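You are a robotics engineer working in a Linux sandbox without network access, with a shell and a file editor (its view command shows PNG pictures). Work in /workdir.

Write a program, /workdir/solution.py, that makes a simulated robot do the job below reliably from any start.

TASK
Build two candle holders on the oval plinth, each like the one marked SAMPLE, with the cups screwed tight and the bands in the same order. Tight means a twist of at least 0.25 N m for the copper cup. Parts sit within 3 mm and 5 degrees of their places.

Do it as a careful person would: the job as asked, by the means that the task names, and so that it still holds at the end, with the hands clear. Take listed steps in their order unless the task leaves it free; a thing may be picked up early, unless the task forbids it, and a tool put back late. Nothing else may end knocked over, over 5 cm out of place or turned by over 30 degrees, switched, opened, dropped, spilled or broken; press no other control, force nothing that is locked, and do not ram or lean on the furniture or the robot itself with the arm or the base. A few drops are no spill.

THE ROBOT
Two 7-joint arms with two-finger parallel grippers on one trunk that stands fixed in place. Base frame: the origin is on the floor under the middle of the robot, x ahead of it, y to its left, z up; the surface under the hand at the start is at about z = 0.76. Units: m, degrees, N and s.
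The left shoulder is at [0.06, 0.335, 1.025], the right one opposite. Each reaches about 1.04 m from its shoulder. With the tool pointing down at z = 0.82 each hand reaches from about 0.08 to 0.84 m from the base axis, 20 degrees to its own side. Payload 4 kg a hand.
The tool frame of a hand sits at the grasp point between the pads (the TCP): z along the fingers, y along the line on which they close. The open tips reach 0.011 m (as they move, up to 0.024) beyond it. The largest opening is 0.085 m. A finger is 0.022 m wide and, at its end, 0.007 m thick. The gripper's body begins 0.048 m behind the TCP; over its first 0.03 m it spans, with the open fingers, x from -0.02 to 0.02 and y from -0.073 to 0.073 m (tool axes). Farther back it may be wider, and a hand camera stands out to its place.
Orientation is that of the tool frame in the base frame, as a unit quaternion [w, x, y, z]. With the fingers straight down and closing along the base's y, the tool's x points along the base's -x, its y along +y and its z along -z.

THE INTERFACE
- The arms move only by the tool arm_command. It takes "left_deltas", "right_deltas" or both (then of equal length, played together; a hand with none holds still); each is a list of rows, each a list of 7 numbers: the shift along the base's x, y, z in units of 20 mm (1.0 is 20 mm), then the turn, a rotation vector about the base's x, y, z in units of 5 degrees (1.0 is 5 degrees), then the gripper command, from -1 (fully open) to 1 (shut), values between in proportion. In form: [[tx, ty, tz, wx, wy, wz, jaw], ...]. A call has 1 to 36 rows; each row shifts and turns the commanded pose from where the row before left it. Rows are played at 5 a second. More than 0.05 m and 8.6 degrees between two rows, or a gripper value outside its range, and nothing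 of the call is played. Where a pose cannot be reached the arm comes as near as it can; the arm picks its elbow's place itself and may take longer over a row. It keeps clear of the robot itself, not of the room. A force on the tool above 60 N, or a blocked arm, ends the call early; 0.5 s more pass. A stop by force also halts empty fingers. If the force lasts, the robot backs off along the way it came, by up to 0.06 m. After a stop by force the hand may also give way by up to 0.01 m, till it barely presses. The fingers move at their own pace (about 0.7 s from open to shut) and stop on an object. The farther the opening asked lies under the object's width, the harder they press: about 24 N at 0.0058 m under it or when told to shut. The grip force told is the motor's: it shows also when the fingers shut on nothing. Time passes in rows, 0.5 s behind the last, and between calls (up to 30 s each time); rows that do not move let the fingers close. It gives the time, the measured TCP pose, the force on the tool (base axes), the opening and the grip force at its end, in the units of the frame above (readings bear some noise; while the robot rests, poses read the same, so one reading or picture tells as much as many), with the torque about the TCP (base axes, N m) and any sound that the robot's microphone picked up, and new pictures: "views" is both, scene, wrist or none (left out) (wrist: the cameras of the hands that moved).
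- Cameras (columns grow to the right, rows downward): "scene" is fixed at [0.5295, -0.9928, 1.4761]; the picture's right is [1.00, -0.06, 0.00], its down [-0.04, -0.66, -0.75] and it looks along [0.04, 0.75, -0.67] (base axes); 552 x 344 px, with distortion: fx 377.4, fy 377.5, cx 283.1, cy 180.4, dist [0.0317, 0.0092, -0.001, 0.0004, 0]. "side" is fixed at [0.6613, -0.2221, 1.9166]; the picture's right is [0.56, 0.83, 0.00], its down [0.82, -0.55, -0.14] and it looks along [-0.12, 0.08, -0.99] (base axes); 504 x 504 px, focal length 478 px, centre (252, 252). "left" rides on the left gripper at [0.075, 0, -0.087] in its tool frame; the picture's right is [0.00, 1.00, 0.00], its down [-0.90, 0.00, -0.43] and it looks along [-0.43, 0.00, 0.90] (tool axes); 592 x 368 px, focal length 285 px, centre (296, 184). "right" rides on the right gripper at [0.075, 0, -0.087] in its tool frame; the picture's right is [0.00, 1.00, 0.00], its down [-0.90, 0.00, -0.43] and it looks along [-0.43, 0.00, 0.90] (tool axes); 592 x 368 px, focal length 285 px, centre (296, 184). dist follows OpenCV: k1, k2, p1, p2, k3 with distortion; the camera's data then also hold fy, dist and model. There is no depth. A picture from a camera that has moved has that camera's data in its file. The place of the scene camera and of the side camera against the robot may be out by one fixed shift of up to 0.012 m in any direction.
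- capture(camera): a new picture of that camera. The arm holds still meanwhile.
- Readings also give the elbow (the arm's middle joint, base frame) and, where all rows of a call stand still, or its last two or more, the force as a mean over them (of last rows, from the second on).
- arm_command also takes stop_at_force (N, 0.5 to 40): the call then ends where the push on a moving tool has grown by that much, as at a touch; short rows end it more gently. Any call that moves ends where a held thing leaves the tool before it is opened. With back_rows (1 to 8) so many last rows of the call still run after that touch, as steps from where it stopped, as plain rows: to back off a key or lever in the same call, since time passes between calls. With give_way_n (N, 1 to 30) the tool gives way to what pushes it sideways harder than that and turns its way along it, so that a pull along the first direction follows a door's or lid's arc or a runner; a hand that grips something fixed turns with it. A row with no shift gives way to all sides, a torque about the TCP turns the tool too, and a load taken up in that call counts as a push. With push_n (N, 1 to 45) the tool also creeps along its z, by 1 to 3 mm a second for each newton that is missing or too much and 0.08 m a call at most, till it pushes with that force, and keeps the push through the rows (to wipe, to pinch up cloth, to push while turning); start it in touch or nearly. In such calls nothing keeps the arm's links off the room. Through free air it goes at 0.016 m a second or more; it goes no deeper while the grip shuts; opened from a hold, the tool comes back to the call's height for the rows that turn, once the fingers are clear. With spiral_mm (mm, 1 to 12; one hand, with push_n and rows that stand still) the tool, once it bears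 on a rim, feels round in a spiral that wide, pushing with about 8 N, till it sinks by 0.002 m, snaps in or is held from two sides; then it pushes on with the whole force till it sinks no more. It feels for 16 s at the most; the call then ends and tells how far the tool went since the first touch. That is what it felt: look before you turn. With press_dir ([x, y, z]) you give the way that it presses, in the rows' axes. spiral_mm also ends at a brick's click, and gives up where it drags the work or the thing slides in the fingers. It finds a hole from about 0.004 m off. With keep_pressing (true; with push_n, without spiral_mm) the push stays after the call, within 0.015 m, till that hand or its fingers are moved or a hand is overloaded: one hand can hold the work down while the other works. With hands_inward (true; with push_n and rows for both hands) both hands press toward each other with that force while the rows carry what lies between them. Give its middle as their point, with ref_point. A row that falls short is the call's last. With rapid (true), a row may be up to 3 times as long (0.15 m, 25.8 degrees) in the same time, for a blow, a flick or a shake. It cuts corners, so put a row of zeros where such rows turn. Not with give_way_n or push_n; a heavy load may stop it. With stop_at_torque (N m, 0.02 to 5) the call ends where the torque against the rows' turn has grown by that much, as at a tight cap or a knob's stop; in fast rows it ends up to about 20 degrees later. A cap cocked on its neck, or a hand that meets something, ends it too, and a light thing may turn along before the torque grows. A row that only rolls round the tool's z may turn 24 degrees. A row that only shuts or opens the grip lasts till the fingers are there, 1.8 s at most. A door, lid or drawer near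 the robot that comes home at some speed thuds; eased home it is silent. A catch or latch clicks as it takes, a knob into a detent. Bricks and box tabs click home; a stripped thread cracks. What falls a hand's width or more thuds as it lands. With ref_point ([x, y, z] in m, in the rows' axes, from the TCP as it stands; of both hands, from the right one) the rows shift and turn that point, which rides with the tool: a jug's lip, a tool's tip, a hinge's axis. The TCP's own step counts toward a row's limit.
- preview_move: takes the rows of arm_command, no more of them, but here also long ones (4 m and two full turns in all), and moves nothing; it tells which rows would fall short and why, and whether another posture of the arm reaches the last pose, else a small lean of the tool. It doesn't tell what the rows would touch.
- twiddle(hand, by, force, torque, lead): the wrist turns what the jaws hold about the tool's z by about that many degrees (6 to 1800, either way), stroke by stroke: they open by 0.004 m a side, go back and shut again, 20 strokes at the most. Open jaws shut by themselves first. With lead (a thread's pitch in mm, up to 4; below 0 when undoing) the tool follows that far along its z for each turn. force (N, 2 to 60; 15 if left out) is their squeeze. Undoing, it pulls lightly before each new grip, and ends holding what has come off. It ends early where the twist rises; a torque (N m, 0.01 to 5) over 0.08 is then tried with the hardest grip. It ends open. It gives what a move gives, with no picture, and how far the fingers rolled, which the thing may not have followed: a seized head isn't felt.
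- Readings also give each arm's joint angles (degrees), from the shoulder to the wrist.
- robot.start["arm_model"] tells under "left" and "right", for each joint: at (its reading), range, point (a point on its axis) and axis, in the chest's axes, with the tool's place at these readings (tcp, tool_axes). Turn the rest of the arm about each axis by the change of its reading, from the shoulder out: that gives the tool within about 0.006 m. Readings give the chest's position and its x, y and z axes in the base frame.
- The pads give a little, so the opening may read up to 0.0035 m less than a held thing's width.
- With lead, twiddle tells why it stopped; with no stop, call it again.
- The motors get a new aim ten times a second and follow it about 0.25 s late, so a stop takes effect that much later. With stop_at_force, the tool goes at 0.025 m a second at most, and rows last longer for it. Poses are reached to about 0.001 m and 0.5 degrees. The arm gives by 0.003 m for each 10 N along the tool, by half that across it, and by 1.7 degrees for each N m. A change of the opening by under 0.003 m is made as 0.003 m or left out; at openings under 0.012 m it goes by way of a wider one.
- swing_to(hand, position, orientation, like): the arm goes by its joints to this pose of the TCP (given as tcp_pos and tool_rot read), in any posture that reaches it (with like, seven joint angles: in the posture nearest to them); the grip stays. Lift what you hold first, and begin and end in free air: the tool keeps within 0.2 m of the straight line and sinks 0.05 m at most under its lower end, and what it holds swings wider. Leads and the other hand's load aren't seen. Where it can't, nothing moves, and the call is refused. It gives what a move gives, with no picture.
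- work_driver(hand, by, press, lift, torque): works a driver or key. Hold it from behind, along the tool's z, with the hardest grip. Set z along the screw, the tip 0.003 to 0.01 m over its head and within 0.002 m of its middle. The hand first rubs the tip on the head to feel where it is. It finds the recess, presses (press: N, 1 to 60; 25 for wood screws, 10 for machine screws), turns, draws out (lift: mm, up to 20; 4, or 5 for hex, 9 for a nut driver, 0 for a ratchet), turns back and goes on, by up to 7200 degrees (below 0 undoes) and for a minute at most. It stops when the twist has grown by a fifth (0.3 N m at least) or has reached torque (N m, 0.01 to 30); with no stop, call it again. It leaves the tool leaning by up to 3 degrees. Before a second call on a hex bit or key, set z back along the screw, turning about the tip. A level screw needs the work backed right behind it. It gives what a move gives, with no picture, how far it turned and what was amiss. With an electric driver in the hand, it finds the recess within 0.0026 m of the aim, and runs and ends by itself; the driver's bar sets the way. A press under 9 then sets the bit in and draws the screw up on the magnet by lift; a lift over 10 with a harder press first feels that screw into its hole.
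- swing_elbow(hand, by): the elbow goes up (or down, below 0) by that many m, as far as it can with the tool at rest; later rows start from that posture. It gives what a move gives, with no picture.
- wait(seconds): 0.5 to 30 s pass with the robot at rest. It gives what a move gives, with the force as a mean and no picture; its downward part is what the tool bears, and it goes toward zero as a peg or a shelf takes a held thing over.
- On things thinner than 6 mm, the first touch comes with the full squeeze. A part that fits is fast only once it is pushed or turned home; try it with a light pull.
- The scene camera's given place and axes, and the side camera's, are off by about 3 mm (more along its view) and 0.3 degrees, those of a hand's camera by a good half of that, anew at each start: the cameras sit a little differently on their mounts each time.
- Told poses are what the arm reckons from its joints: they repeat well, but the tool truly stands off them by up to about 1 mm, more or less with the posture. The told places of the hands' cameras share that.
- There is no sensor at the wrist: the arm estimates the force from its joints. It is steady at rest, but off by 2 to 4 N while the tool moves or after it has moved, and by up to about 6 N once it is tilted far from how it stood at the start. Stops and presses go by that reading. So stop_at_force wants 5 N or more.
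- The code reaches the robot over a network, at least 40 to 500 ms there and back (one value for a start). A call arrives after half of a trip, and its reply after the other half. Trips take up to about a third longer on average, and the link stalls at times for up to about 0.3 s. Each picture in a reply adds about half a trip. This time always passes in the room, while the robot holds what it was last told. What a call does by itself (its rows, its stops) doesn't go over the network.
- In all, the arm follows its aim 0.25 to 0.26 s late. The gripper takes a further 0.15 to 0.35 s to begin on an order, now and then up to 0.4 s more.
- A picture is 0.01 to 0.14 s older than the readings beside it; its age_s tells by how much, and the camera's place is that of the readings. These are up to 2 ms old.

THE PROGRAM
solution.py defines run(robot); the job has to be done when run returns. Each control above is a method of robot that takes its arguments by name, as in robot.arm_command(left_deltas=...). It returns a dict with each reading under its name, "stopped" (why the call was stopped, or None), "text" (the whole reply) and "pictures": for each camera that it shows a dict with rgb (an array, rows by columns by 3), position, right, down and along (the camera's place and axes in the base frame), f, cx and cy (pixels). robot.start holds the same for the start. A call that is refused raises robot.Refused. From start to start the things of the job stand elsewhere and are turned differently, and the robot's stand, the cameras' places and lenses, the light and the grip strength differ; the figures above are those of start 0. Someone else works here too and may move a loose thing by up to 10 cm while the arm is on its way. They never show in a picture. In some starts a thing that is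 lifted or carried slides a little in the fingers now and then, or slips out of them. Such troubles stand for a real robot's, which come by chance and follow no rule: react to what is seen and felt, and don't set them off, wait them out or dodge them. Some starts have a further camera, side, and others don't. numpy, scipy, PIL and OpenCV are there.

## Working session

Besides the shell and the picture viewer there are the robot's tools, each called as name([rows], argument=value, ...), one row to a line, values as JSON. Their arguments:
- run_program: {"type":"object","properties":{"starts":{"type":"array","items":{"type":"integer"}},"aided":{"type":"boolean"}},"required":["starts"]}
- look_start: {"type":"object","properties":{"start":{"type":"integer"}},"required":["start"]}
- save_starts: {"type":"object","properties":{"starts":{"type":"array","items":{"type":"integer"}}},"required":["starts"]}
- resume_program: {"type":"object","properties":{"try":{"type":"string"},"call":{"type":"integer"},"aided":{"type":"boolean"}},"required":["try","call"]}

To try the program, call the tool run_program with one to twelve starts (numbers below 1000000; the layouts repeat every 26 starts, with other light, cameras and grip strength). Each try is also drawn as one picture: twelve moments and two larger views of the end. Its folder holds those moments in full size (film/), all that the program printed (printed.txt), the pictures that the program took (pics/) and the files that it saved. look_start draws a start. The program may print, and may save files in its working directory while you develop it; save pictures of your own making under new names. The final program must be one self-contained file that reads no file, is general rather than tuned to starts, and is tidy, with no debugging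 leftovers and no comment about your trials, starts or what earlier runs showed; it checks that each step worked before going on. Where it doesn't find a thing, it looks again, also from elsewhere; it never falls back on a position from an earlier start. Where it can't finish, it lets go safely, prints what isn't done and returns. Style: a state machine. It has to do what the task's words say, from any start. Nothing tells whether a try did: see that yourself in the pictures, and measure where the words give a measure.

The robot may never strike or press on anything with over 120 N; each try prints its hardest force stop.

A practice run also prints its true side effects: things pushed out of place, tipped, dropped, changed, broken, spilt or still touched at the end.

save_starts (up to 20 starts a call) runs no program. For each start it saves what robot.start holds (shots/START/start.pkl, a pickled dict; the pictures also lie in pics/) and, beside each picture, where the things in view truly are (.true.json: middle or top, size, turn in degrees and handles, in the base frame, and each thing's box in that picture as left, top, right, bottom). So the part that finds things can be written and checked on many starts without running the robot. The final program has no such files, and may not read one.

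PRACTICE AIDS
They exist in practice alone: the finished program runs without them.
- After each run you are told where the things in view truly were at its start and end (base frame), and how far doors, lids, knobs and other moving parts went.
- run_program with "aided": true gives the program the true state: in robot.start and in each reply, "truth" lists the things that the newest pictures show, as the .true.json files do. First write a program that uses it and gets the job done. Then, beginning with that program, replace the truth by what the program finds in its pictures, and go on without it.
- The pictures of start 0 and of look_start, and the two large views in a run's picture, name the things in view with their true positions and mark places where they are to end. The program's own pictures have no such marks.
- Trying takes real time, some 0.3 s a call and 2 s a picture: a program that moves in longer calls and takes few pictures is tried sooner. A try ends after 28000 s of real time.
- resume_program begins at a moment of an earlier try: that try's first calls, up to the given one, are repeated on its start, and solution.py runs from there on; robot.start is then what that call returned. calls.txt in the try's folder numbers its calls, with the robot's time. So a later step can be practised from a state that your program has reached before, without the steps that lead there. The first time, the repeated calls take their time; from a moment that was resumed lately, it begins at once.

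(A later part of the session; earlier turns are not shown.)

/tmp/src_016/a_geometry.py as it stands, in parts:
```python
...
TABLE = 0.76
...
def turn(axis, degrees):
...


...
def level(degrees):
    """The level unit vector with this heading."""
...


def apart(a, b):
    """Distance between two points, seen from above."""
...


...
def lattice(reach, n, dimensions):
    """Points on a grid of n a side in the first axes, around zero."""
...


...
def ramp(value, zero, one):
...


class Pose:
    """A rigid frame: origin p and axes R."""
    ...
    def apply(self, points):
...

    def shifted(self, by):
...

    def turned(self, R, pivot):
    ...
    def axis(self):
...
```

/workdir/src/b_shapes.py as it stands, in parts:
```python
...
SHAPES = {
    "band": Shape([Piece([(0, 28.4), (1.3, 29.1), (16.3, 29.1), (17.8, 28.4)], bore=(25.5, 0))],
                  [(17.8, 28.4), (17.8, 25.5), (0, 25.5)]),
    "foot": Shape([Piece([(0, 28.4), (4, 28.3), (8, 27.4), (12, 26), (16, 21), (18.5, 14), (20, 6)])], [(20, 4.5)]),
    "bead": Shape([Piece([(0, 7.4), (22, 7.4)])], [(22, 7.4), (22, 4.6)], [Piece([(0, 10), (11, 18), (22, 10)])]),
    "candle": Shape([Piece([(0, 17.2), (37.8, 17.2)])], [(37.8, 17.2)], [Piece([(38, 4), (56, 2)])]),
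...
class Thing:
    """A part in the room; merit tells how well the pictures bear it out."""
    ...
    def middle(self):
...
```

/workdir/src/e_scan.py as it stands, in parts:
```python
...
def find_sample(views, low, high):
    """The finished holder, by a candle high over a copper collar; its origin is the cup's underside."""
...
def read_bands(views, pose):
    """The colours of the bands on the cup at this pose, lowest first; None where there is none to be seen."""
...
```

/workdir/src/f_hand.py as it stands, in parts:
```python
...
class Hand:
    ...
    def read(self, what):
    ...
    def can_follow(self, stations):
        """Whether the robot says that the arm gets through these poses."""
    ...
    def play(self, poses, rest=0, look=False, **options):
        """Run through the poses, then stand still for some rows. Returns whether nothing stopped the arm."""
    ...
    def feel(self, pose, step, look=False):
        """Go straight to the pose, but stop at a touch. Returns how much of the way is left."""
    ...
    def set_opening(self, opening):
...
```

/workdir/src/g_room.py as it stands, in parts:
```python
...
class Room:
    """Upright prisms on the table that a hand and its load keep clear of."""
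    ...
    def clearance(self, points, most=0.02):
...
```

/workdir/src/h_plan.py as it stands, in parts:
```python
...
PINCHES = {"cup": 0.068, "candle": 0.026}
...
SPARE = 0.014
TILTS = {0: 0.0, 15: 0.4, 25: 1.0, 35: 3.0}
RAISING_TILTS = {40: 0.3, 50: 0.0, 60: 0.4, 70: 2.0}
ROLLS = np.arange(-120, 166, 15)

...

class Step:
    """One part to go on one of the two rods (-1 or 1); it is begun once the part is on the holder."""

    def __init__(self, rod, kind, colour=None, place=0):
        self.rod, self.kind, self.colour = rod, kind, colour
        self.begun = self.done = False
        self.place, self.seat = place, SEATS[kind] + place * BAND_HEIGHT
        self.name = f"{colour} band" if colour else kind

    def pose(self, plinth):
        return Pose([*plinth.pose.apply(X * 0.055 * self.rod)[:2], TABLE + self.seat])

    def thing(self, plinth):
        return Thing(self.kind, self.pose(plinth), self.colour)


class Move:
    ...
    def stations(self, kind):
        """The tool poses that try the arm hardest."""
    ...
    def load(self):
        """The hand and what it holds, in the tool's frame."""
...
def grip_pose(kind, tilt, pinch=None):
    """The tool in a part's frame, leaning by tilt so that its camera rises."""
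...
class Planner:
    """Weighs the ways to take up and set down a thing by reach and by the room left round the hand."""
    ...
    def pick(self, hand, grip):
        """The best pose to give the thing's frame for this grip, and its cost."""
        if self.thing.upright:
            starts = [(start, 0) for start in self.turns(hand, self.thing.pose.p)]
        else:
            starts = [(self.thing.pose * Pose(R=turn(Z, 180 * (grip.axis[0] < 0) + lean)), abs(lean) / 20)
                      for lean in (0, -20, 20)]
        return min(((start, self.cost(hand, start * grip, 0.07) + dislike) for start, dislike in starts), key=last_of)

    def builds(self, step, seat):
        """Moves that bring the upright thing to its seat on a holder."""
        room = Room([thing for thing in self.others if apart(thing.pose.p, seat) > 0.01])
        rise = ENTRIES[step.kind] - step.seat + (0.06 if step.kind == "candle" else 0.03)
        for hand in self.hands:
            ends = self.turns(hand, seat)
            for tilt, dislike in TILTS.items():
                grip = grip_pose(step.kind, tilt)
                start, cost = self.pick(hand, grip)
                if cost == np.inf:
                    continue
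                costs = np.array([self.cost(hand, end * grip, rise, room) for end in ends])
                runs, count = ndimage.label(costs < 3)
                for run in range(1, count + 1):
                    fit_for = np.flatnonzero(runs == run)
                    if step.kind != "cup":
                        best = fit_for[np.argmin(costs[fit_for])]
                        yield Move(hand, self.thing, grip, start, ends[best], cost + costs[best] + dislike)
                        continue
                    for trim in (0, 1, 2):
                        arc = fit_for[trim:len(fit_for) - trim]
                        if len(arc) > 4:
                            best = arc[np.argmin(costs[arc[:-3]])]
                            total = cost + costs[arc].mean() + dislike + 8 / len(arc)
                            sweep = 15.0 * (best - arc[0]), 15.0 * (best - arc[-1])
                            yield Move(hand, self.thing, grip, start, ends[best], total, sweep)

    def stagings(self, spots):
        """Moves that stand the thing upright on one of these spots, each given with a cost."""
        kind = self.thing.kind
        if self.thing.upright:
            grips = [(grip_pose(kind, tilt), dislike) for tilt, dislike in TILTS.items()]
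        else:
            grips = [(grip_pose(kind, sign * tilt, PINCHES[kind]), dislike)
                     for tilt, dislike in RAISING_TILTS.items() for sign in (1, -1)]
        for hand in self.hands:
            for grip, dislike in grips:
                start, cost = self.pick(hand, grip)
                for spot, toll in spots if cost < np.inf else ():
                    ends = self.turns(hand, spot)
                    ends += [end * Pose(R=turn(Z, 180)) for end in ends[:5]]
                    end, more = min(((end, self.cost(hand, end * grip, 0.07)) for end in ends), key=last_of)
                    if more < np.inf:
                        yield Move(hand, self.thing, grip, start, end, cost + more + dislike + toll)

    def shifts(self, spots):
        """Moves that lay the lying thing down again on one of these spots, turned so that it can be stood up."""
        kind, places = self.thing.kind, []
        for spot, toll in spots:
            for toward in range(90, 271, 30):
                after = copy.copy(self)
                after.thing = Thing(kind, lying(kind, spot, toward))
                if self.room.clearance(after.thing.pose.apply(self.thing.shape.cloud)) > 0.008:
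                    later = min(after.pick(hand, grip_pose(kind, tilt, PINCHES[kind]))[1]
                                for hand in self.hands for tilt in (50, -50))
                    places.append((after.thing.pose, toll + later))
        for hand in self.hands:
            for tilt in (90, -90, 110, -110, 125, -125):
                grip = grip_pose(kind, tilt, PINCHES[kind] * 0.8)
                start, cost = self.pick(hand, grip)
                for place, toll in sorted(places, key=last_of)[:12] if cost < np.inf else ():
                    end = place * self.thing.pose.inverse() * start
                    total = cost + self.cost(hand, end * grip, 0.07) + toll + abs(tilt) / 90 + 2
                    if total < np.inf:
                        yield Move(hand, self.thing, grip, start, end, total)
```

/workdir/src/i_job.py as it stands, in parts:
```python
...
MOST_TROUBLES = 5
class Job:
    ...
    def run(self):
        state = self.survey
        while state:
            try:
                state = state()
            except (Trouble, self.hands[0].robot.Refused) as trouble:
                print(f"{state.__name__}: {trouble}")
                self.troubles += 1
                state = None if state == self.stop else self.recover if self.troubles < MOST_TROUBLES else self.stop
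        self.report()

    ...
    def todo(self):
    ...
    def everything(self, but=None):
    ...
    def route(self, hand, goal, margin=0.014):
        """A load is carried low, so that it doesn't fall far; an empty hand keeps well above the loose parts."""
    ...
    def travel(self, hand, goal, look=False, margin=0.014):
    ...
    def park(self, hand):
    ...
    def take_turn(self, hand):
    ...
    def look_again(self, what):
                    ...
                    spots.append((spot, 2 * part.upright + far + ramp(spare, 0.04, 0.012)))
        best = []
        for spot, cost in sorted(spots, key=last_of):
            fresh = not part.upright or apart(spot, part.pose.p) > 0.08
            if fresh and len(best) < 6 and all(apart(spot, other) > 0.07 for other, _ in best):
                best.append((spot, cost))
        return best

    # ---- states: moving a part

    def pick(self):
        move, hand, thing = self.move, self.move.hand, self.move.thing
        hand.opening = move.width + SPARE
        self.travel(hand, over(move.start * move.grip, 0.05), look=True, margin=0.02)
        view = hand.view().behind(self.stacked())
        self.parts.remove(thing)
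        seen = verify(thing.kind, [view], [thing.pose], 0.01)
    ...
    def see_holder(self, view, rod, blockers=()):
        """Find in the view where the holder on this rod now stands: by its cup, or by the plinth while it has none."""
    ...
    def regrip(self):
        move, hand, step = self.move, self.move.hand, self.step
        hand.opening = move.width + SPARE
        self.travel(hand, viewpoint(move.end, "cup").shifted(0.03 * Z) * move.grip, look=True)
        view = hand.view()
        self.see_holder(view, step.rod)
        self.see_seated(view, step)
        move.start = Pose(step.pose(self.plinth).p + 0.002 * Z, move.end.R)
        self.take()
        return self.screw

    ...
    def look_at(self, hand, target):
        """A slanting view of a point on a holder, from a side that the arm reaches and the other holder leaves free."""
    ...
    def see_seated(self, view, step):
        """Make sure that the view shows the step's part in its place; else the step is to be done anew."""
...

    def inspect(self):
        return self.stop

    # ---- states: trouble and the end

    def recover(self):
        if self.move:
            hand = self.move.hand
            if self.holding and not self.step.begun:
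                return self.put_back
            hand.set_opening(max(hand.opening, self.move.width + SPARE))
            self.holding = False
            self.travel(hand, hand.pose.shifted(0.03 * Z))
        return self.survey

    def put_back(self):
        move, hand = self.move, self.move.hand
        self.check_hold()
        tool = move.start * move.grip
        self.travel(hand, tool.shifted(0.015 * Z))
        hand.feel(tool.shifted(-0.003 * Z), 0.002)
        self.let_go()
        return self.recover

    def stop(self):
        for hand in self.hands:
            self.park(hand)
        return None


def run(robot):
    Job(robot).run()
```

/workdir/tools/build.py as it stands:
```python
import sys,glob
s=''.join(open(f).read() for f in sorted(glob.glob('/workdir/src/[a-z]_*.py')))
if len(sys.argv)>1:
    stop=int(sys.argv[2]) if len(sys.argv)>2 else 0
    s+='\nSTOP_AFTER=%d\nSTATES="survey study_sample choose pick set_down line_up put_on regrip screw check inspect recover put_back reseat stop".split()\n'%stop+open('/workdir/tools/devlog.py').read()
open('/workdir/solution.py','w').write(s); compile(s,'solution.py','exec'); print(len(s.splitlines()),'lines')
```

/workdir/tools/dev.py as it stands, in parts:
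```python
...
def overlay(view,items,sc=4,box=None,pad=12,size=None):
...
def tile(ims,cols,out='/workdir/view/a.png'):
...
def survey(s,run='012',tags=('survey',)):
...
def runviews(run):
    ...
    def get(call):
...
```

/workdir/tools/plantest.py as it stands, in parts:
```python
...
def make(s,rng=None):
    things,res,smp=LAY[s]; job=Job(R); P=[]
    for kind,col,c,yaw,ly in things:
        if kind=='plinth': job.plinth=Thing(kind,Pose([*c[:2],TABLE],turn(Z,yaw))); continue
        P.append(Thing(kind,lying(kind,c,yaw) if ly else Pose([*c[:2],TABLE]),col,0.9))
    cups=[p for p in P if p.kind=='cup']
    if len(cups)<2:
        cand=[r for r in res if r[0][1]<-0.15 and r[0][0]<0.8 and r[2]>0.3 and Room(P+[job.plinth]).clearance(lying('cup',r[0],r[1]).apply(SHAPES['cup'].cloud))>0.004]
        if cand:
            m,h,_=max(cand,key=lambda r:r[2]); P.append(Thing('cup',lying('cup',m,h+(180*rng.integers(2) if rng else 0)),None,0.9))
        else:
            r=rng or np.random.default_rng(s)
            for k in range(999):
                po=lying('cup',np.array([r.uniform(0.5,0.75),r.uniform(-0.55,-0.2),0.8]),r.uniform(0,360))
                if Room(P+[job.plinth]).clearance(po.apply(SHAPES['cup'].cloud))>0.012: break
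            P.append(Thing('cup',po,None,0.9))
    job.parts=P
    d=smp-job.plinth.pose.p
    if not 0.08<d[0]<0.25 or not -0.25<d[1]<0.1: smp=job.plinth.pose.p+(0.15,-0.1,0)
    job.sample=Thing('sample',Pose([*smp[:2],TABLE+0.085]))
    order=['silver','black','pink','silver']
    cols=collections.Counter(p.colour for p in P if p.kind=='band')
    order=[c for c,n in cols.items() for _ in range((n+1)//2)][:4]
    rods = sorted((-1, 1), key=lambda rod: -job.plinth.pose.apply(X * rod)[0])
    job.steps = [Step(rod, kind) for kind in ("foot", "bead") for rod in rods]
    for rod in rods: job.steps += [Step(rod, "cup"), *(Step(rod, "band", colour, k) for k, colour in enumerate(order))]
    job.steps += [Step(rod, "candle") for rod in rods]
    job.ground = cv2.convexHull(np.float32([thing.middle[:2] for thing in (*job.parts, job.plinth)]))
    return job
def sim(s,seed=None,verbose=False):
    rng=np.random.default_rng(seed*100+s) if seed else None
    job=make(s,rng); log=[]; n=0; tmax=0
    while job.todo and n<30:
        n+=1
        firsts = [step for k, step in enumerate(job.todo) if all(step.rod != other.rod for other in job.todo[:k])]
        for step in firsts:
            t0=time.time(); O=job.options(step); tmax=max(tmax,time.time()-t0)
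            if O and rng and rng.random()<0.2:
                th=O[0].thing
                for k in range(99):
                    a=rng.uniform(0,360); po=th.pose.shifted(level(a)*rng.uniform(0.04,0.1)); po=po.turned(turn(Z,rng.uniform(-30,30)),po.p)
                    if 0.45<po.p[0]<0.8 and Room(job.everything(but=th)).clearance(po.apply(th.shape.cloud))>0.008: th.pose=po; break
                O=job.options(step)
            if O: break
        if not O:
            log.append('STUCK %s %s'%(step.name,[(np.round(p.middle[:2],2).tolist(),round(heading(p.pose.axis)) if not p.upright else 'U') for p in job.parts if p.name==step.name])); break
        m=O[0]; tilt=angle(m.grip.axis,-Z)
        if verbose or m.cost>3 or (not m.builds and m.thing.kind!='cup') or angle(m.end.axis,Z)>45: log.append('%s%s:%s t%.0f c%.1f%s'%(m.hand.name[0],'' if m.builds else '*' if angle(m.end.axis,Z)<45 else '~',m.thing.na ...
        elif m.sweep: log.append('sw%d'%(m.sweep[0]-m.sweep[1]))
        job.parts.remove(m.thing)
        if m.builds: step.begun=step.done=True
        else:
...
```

View /workdir/view/a.png

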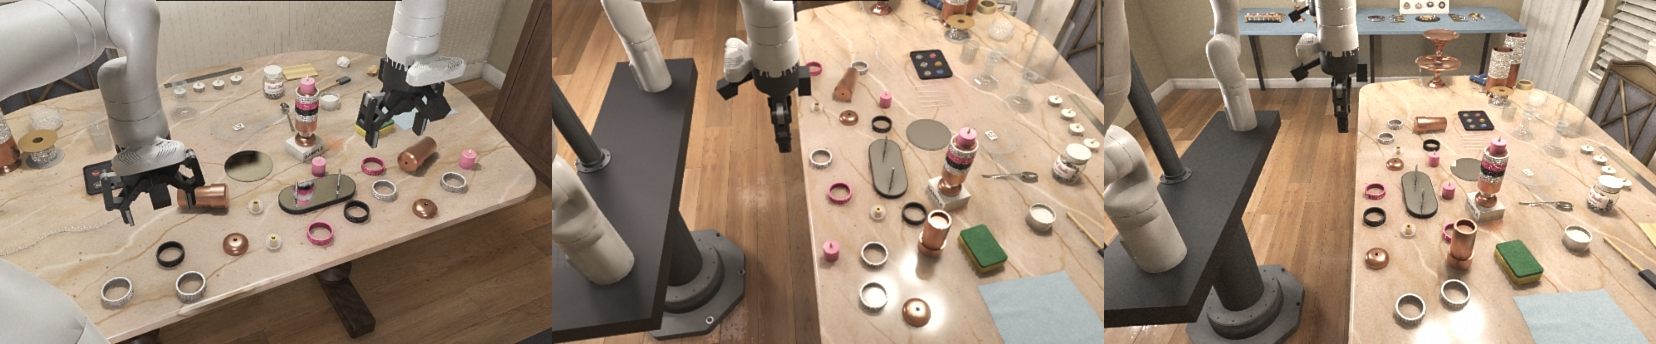

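```bash
cd /workdir && python3 - <<'E'
import re
p='src/h_plan.py'; s=open(p).read()
s=s.replace('''TILTS = {0: 0.0, 15: 0.4, 25: 1.0, 35: 3.0}
''','''TILTS = {0: 0.0, 15: 0.4, 25: 1.0, 35: 3.0}
STEEP_TILTS = {45: 4.0, 55: 5.0}
''')
s=s.replace('''    def builds(self, step, seat):
''','''    def grips(self):
        """The grips by which the thing can be stood on the table, each with a cost."""
        kind = self.thing.kind
        if self.thing.upright:
            return [(grip_pose(kind, tilt), dislike) for tilt, dislike in (TILTS | STEEP_TILTS).items()]
        return [(grip_pose(kind, sign * tilt, PINCHES[kind]), dislike)
                for tilt, dislike in RAISING_TILTS.items() for sign in (1, -1)]

    def effort(self):
        """The least cost of taking the thing up."""
        return min(self.pick(hand, grip)[1] + dislike for hand in self.hands for grip, dislike in self.grips())

    def builds(self, step, seat):
''')
s=s.replace('''        kind = self.thing.kind
        if self.thing.upright:
            grips = [(grip_pose(kind, tilt), dislike) for tilt, dislike in TILTS.items()]
        else:
            grips = [(grip_pose(kind, sign * tilt, PINCHES[kind]), dislike)
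                     for tilt, dislike in RAISING_TILTS.items() for sign in (1, -1)]
        for hand in self.hands:
            for grip, dislike in grips:
''','''        for hand in self.hands:
            for grip, dislike in self.grips():
''')
s=s.replace('''                    later = min(after.pick(hand, grip_pose(kind, tilt, PINCHES[kind]))[1]
                                for hand in self.hands for tilt in (50, -50))
                    places.append((after.thing.pose, toll + later))
''','''                    places.append((after.thing.pose, toll + after.effort()))
''')
open(p,'w').write(s)
p='src/i_job.py'; s=open(p).read()
a=s.index('        firsts = [step for k, step'); b=s.index('    # ---- states: moving a part')
s=s[:a]+'''        for self.step, moves in self.plans():
            for self.move in sorted(moves, key=lambda move: move.cost)[:12]:
                self.take_turn(self.move.hand)
                if self.move.hand.can_follow(self.move.stations(self.step.kind)):
                    self.attempts = 0
                    return self.regrip if self.step.begun else self.pick
        return self.look_again(f"a {self.todo[0].name} that can be taken")

    def plans(self):
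        """The steps that may come next, the most fitting first, each with moves that further it."""
        firsts = [step for k, step in enumerate(self.todo) if all(step.rod != other.rod for other in self.todo[:k])]
        if firsts[0].kind == "cup" and not firsts[0].begun:
            for part in self.parts:
                if self.hemmed_in(part):
                    yield firsts[0], self.relocations(part, self.plinth.pose.p)
        for step in firsts:
            yield step, self.regrips(step) if step.begun else self.options(step)

    def hemmed_in(self, part):
        """Whether the finished holders would keep the hands from this part."""
        around = [self.plinth, self.sample, *(step.thing(self.plinth) for step in self.steps)]
        return (apart(part.middle, self.plinth.middle) < 0.25
                and Planner(self.hands, part, around, []).effort() > 2.5 + Planner(self.hands, part, [], []).effort())

    def regrips(self, step):
        """Moves that take hold of a cup that is on its rod already."""
        cup = step.thing(self.plinth)
        others = [thing for thing in self.everything() if apart(thing.pose.p, cup.pose.p) > 0.01]
        return list(Planner(self.hands, cup, others, self.clutter).builds(step, cup.pose.p))

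    def options(self, step):
        """Moves that bring a loose part to this step's place, or to where that is easier."""
        seat = step.pose(self.plinth).p
        wanted = sum(other.name == step.name and not other.begun for other in self.todo)
        parts = sorted((part for part in self.parts if part.name == step.name), key=lambda part: -part.merit)[:wanted]
        side = 1 if seat[1] > self.plinth.pose.p[1] else -1
        moves = []
        for rank, part in enumerate(sorted(parts, key=lambda part: (not part.upright, -side * part.middle[1]))):
            planner = Planner(self.hands, part, self.everything(but=part), self.clutter)
            found = list(planner.builds(step, seat)) if part.upright else []
            if cheapest(found) > 4:
                found += self.relocations(part, seat)
            for move in found:
                move.cost += 1.5 * rank
            moves += found
            if cheapest(moves) < 1.5 * (rank + 1) + 3 * (not part.upright):
                break
        return moves

    def relocations(self, part, seat):
        """Moves that put the part on a bare place, standing if that can be done."""
        planner, spots = Planner(self.hands, part, self.everything(but=part), self.clutter), self.free_spots(part, seat)
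        moves = list(planner.stagings(spots))
        return moves if part.upright or cheapest(moves) < 3 else [*moves, *planner.shifts(spots)]

    def free_spots(self, part, seat):
        """A few bare places to put a part on, on its way to the seat, each with a cost."""
        room = Room(self.everything(but=part), self.clutter)
        spots = []
        for spot in lattice(0.45, 61, 2) + (*seat[:2], TABLE):
            if cv2.pointPolygonTest(self.ground, (float(spot[0]), float(spot[1])), False) > 0:
                spare = room.clearance(spot[None], 0.08) - part.shape.radius
                if spare > 0.012:
                    far = 4 * max(apart(spot, seat) - 0.2, 0) + 6 * max(spot[0] - 0.6, 0)
                    spots.append((spot, 2 * part.upright + far + ramp(spare, 0.04, 0.012)))
        best = []
        for spot, cost in sorted(spots, key=last_of):
            fresh = not part.upright or apart(spot, part.pose.p) > 0.08
            if fresh and len(best) < 6 and all(apart(spot, other) > 0.07 for other, _ in best):
                best += [] if self.hemmed_in(Thing(part.kind, Pose(spot))) else [(spot, cost)]
        return best

'''+s[b:]
s=s.replace('''        move.start = Pose(step.pose(self.plinth).p + 0.002 * Z, move.end.R)''','''        move.start = Pose(step.pose(self.plinth).p + 0.002 * Z, move.end.R)''')
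open(p,'w').write(s)
p='src/h_plan.py'; s=open(p).read()
s=s.replace('''class Step:''','''def cheapest(moves):
    return min((move.cost for move in moves), default=np.inf)


class Step:''')
s=s.replace('''        """The best pose to give the thing's frame for this grip, and its cost."""
''','''        """The best pose to give the thing's frame for this grip, and its cost."""
''')
open(p,'w').write(s)
p='tools/plantest.py'; s=open(p).read()
a=s.index('        firsts = [step'); b=s.index('        if not O:')
s=s[:a]+'''        t0=time.time(); O=[]
        for rep in (0,1):
            for step,O in job.plans():
                if O: break
            O=sorted(O,key=lambda m:m.cost)
            if rep==0: tmax=max(tmax,time.time()-t0)
            if not (rep==0 and O and rng and rng.random()<0.2): break
            th=O[0].thing
            for k in range(99):
                a=rng.uniform(0,360); po=th.pose.shifted(level(a)*rng.uniform(0.04,0.1)); po=po.turned(turn(Z,rng.uniform(-30,30)),po.p)
                if 0.45<po.p[0]<0.8 and Room(job.everything(but=th)).clearance(po.apply(th.shape.cloud))>0.008: th.pose=po; break
'''+s[b:]
s=s.replace("    job.sample=Thing","    smp={1:(0.809,-0.14),2:(0.855,-0.266),13:(0.755,-0.142)}.get(s,smp)\n    job.sample=Thing")
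open(p,'w').write(s)
E
python3 -V; time python3 tools/plantest.py 0
```

```text
Python 3.13.15
0 n 17 cpu 1.6 sw180 | sw285
1 n 19 cpu 1.6 r*:candle t0 c3.3 | sw285 | sw285
2 n 19 cpu 1.6 l:foot t25 c3.3 | l~:cup t110 c3.3 | sw90 | sw150
3 n 18 cpu 1.7 sw285 | sw285
4 n 18 cpu 2.3 sw90 | sw285
5 n 19 cpu 2.2 sw285 | r~:cup t90 c3.1 | sw285
6 n 18 cpu 1.8 l:cup t25 c3.1 sw60 | r~:cup t110 c3.3 | sw150
7 n 19 cpu 1.5 r*:foot t0 c4.1 | sw285 | sw285
8 n 17 cpu 1.0 sw285 | sw285
9 n 18 cpu 1.6 sw120 | sw285
10 n 19 cpu 1.6 sw285 | l~:cup t110 c3.5 | sw150
11 n 20 cpu 2.4 r~:cup t90 c4.3 | sw120 | l~:cup t110 c3.4 | sw285
12 n 19 cpu 1.8 l~:cup t90 c3.2 | sw150 | sw285
13 n 18 cpu 1.8 sw285 | sw285
14 n 18 cpu 1.5 sw285 | sw285
15 n 20 cpu 2.2 sw120 | r~:cup t110 c3.4 | r*:black band t45 c7.1 | sw285
16 n 20 cpu 1.6 r*:candle t15 c2.4 | sw285 | l~:cup t125 c4.0 | sw285
17 n 19 cpu 1.5 r~:cup t110 c3.5 | sw150 | sw120
18 n 19 cpu 1.8 sw90 | r~:cup t90 c3.1 | sw285
19 n 19 cpu 1.8 sw120 | r~:cup t110 c3.5 | sw120
20 n 19 cpu 1.7 l:bead t35 c4.4 | sw285 | l~:cup t90 c3.1 | sw285
21 n 18 cpu 2.1 sw285 | sw285
22 n 19 cpu 2.6 sw180 | r~:cup t90 c3.3 | sw150
23 n 19 cpu 2.0 sw150 | r~:cup t110 c5.0 | sw285
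24 n 19 cpu 2.1 r~:cup t90 c3.3 | sw285 | sw285
25 n 18 cpu 1.9 sw285 | sw285
real	3m14.951s
user	3m14.119s
sys	0m0.223s
```

```bash
cd /workdir && python3 - <<'E'
p='src/i_job.py'; s=open(p).read()
s=s.replace('''                state = None if state == self.stop else self.recover if self.troubles < MOST_TROUBLES else self.stop
''','''                state = self.recover if self.troubles < MOST_TROUBLES + 3 else None
''')
a=s.index('    def inspect(self):'); b=s.index('def run(robot):')
s=s[:a]+'''    def inspect(self):
        for rod in (-1, 1):
            steps = [step for step in self.steps if step.rod == rod and step.kind in ("band", "candle")]
            view = self.look_at(self.move.hand, steps[2].thing(self.plinth).middle)
            self.see_holder(view, rod)
            for step in steps:
                self.see_seated(view, step)
        return self.stop

    # ---- states: trouble and the end

    def recover(self):
        if self.move:
            hand = self.move.hand
            if self.holding and not self.step.begun:
                self.put_back()
            hand.set_opening(max(hand.opening, self.move.width + SPARE))
            self.holding = False
            self.travel(hand, hand.pose.shifted(0.03 * Z))
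        return self.survey if self.troubles < MOST_TROUBLES else self.stop

    def put_back(self):
        """Lower the held part onto the table, where it was taken from if the arm gets there."""
        hand, tool = self.move.hand, self.move.start * self.move.grip
        hand.play(self.route(hand, tool.shifted(0.015 * Z)))
        hand.feel(hand.pose.shifted(Z * (tool.p[2] - 0.003 - hand.pose.p[2])), 0.002)

    def stop(self):
        for hand in self.hands:
            self.park(hand)
        return None


'''+s[b:]
open(p,'w').write(s)
p='tools/build.py'; s=open(p).read(); s=s.replace(' put_back reseat',''); open(p,'w').write(s)
E
cat > /tmp/t2.py <<'E'
exec(open('/workdir/tools/dev.py').read())
for s in (1,2,4,13,17,19,21,24):
    L=pickle.load(open(f'/workdir/runs/012_start{s}/log.pkl','rb')); tags=sorted(set(e['tag'] for e in L))
    V,T=survey(s,tags=[t for t in tags if t!='survey'])
    m=find_sample(V,(0.55,-0.6),(1.1,0.6)); print(s,tags,len(V),m and (m.pose.p,round(m.merit,2),read_bands(V,m.pose)))
E
python3 /tmp/t2.py; python3 tools/build.py dev
```

```text
1 ['sample', 'shut', 'start', 'survey'] 4 None
2 ['sample', 'shut', 'start', 'survey'] 4 None
4 ['sample', 'shut', 'start', 'survey'] 4 None
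13 ['sample', 'shut', 'start', 'survey'] 4 None
17 ['sample', 'shut', 'start', 'survey'] 4 None
19 ['sample', 'shut', 'start', 'survey'] 4 None
21 ['sample', 'shut', 'start', 'survey'] 4 None
24 ['sample', 'shut', 'start', 'survey'] 4 None
1576 lines
```

```bash
cd /workdir && cat > /tmp/t2.py <<'E'
exec(open('/workdir/tools/dev.py').read())
for s in (1,2,4,13,17,19,21,24):
    V,T=survey(s,tags=['sample'])
    m=find_sample(V,(0.55,-0.6),(1.1,0.6)); print(s,len(V),m and (m.pose.p,round(m.merit,2),read_bands(V,m.pose)))
ims=[]
for r in ('016_start1','016_start13','016_start2','014_start1','014_start13'):
    L,get=runviews(r)
    E=[e for e in L if e['what']=='view' and e['state']=='survey'][:8]
    V=[get(e['call']) for e in E]; V=[v for v in V if v.pose.axis[0]>0.3]
    m=find_sample(V,(0.55,-0.6),(1.1,0.6)); print(r,len(V),m and (m.pose.p,round(m.merit,2),read_bands(V,m.pose)))
    e=[e for e in L if e['what']=='view' and e['state']=='study_sample'][0]; v=get(e['call'])
    print(read_bands([v],m.pose)); ims.append(overlay(v,[(SHAPES['sample'],m.pose)],size=330))
tile(ims,5)
E
python3 /tmp/t2.py
```

```text
1 1 None
2 1 None
4 1 None
13 1 None
17 1 None
19 1 None
21 1 None
24 1 None
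016_start1 3 (array([ 0.8091, -0.1402,  0.8389]), 0.74, ['silver', 'black', 'pink', 'silver'])
['silver', 'black', 'pink', 'silver']
016_start13 3 (array([ 0.7555, -0.1422,  0.8389]), 0.79, ['silver', 'black', 'pink', 'silver'])
['silver', 'black', 'pink', 'silver']
016_start2 3 (array([ 0.8553, -0.2663,  0.8401]), 0.78, ['silver', 'black', 'pink', 'silver'])
['silver', 'black', 'pink', 'silver']
014_start1 3 (array([ 0.8094, -0.1405,  0.839 ]), 0.78, ['silver', 'black', 'pink', 'silver'])
['silver', 'black', 'pink', 'silver']
014_start13 3 (array([ 0.7556, -0.1424,  0.8387]), 0.79, ['silver', 'black', 'pink', 'silver'])
['silver', 'black', 'pink', 'silver']
```

View /workdir/view/a.png

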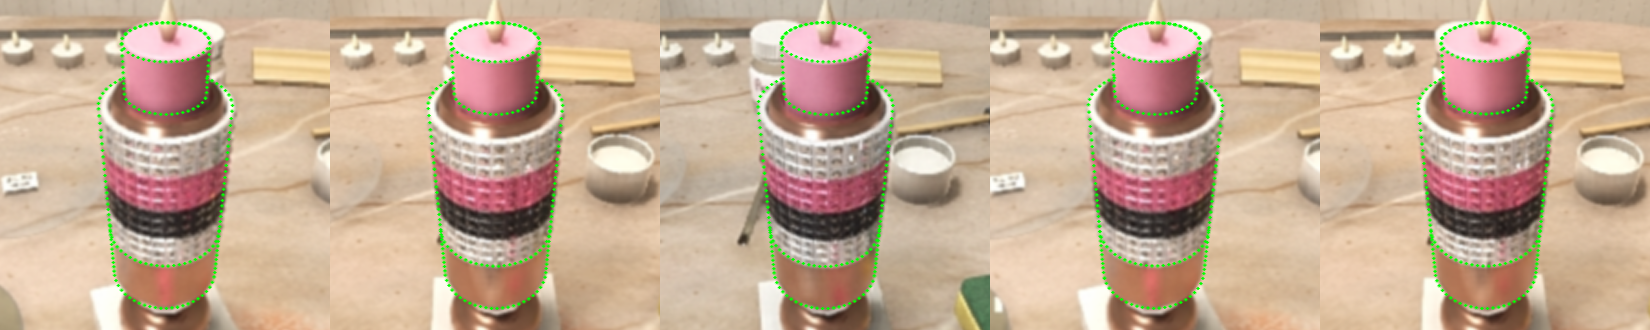

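run_program(starts=[1,2], aided=true)

```text
start 1: the program ran to its end; ended at 1063 s after 391 calls; force stops 0; side effects: none; picture: runs/017_start1/film.png
truly, at the start (base frame, m): oval plinth middle [0.64, -0.095, 0.794], turned -90.0 degrees; domed foot middle [0.568, 0.137, 0.77], turned -171.0 degrees; crystal bead middle [0.539, 0.06, 0.771], turned 114.0 degrees; silver rhinestone band middle [0.54, 0.389, 0.769], turned 79.0 degrees; black rhinestone band middle [0.593, 0.273, 0.769], turned 162.0 degrees; pink rhinestone band middle [0.522, -0.044, 0.769], turned 125.0 degrees; silver rhinestone band middle [0.498, 0.253, 0.769], turned 56.0 degrees; pink flameless candle middle [0.715, -0.134, 0.788], turned 170.0 degrees; domed foot middle [0.499, -0.304, 0.77], turned 51.0 degrees; crystal bead middle [0.655, 0.058, 0.771], turned 173.0 degrees; silver rhinestone band middle [0.545, -0.419, 0.769], turned -137.0 degrees; black rhinestone band middle [0.549, -0.151, 0.769], turned 4.0 degrees; pink rhinestone band middle [0.676, -0.271, 0.769], turned -74.0 degrees; silver rhinestone band middle [0.587, -0.247, 0.769], turned 81.0 degrees; pink flameless candle middle [0.593, -0.497, 0.788], turned -4.0 degrees; copper cup middle [0.718, 0.164, 0.787], turned 67.0 degrees
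truly, at the end (base frame, m): oval plinth middle [0.641, -0.095, 0.794], turned -89.0 degrees; domed foot middle [0.641, -0.039, 0.786], turned 174.0 degrees; crystal bead middle [0.639, -0.039, 0.807], turned 101.0 degrees; silver rhinestone band middle [0.64, -0.039, 0.863], turned -40.0 degrees; black rhinestone band middle [0.64, -0.039, 0.881], turned -164.0 degrees; pink rhinestone band middle [0.639, -0.038, 0.899], turned 178.0 degrees; silver rhinestone band middle [0.64, -0.039, 0.917], turned 61.0 degrees; pink flameless candle middle [0.641, -0.037, 0.943], turned 45.0 degrees; domed foot middle [0.643, -0.15, 0.786], turned 64.0 degrees; crystal bead middle [0.643, -0.15, 0.807], turned 176.0 degrees; silver rhinestone band middle [0.642, -0.151, 0.863], turned -92.0 degrees; black rhinestone band middle [0.643, -0.15, 0.881], turned 91.0 degrees; pink rhinestone band middle [0.642, -0.151, 0.899], turned -62.0 degrees; silver rhinestone band middle [0.642, -0.151, 0.917], turned 104.0 degrees; pink flameless candle middle [0.642, -0.15, 0.943], turned 31.0 degrees; copper cup middle [0.64, -0.039, 0.874], turned 162.0 degrees
The sample's bands, from below: ['silver', 'black', 'pink', 'silver']
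The cup is tight after 1471 degrees, with a twist of 0.69 N m.
The cup is tight after 1457 degrees, with a twist of 0.62 N m.
left: [] 0 troubles 0

start 2: the program ran to its end; ended at 1224 s after 469 calls; force stops 0; side effects: none; picture: runs/017_start2/film.png
truly, at the start (base frame, m): oval plinth middle [0.731, -0.137, 0.794], turned -91.0 degrees; domed foot middle [0.709, 0.305, 0.77], turned -87.0 degrees; crystal bead middle [0.624, -0.051, 0.771], turned 164.0 degrees; silver rhinestone band middle [0.544, -0.001, 0.769], turned -133.0 degrees; black rhinestone band middle [0.733, 0.046, 0.769], turned 14.0 degrees; pink rhinestone band middle [0.579, 0.105, 0.769], turned -81.0 degrees; silver rhinestone band middle [0.59, 0.233, 0.769], turned -123.0 degrees; pink flameless candle middle [0.656, 0.046, 0.788], turned -56.0 degrees; domed foot middle [0.545, -0.385, 0.77], turned -88.0 degrees; crystal bead middle [0.602, -0.24, 0.771], turned -172.0 degrees; silver rhinestone band middle [0.748, -0.434, 0.769], turned 45.0 degrees; black rhinestone band middle [0.654, -0.41, 0.769], turned -162.0 degrees; pink rhinestone band middle [0.748, -0.316, 0.769], turned -37.0 degrees; silver rhinestone band middle [0.543, -0.464, 0.769], turned -175.0 degrees; pink flameless candle middle [0.645, -0.303, 0.788], turned 38.0 degrees; copper cup middle [0.756, 0.224, 0.787], turned -4.0 degrees
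truly, at the end (base frame, m): oval plinth middle [0.73, -0.136, 0.794], turned -94.0 degrees; domed foot middle [0.733, -0.081, 0.786], turned -73.0 degrees; crystal bead middle [0.733, -0.081, 0.807], turned -161.0 degrees; silver rhinestone band middle [0.733, -0.08, 0.917], turned -102.0 degrees; black rhinestone band middle [0.734, -0.079, 0.881], turned 6.0 degrees; pink rhinestone band middle [0.733, -0.08, 0.899], turned -102.0 degrees; silver rhinestone band middle [0.733, -0.08, 0.863], turned -164.0 degrees; pink flameless candle middle [0.734, -0.08, 0.943], turned -68.0 degrees; domed foot middle [0.726, -0.192, 0.786], turned -42.0 degrees; crystal bead middle [0.727, -0.192, 0.807], turned -112.0 degrees; silver rhinestone band middle [0.726, -0.192, 0.917], turned 67.0 degrees; black rhinestone band middle [0.727, -0.192, 0.881], turned 173.0 degrees; pink rhinestone band middle [0.726, -0.192, 0.899], turned -12.0 degrees; silver rhinestone band middle [0.726, -0.192, 0.863], turned -179.0 degrees; pink flameless candle middle [0.727, -0.191, 0.943], turned 92.0 degrees; copper cup middle [0.733, -0.08, 0.874], turned 102.0 degrees
The sample's bands, from below: ['silver', 'black', 'pink', 'silver']
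The bead is not where it was.
The bead is not where it was.
The black band is not where it was.
The cup is tight after 1485 degrees, with a twist of 0.54 N m.
The cup is tight after 1465 degrees, with a twist of 0.46 N m.
left: [] 0 troubles 0
```

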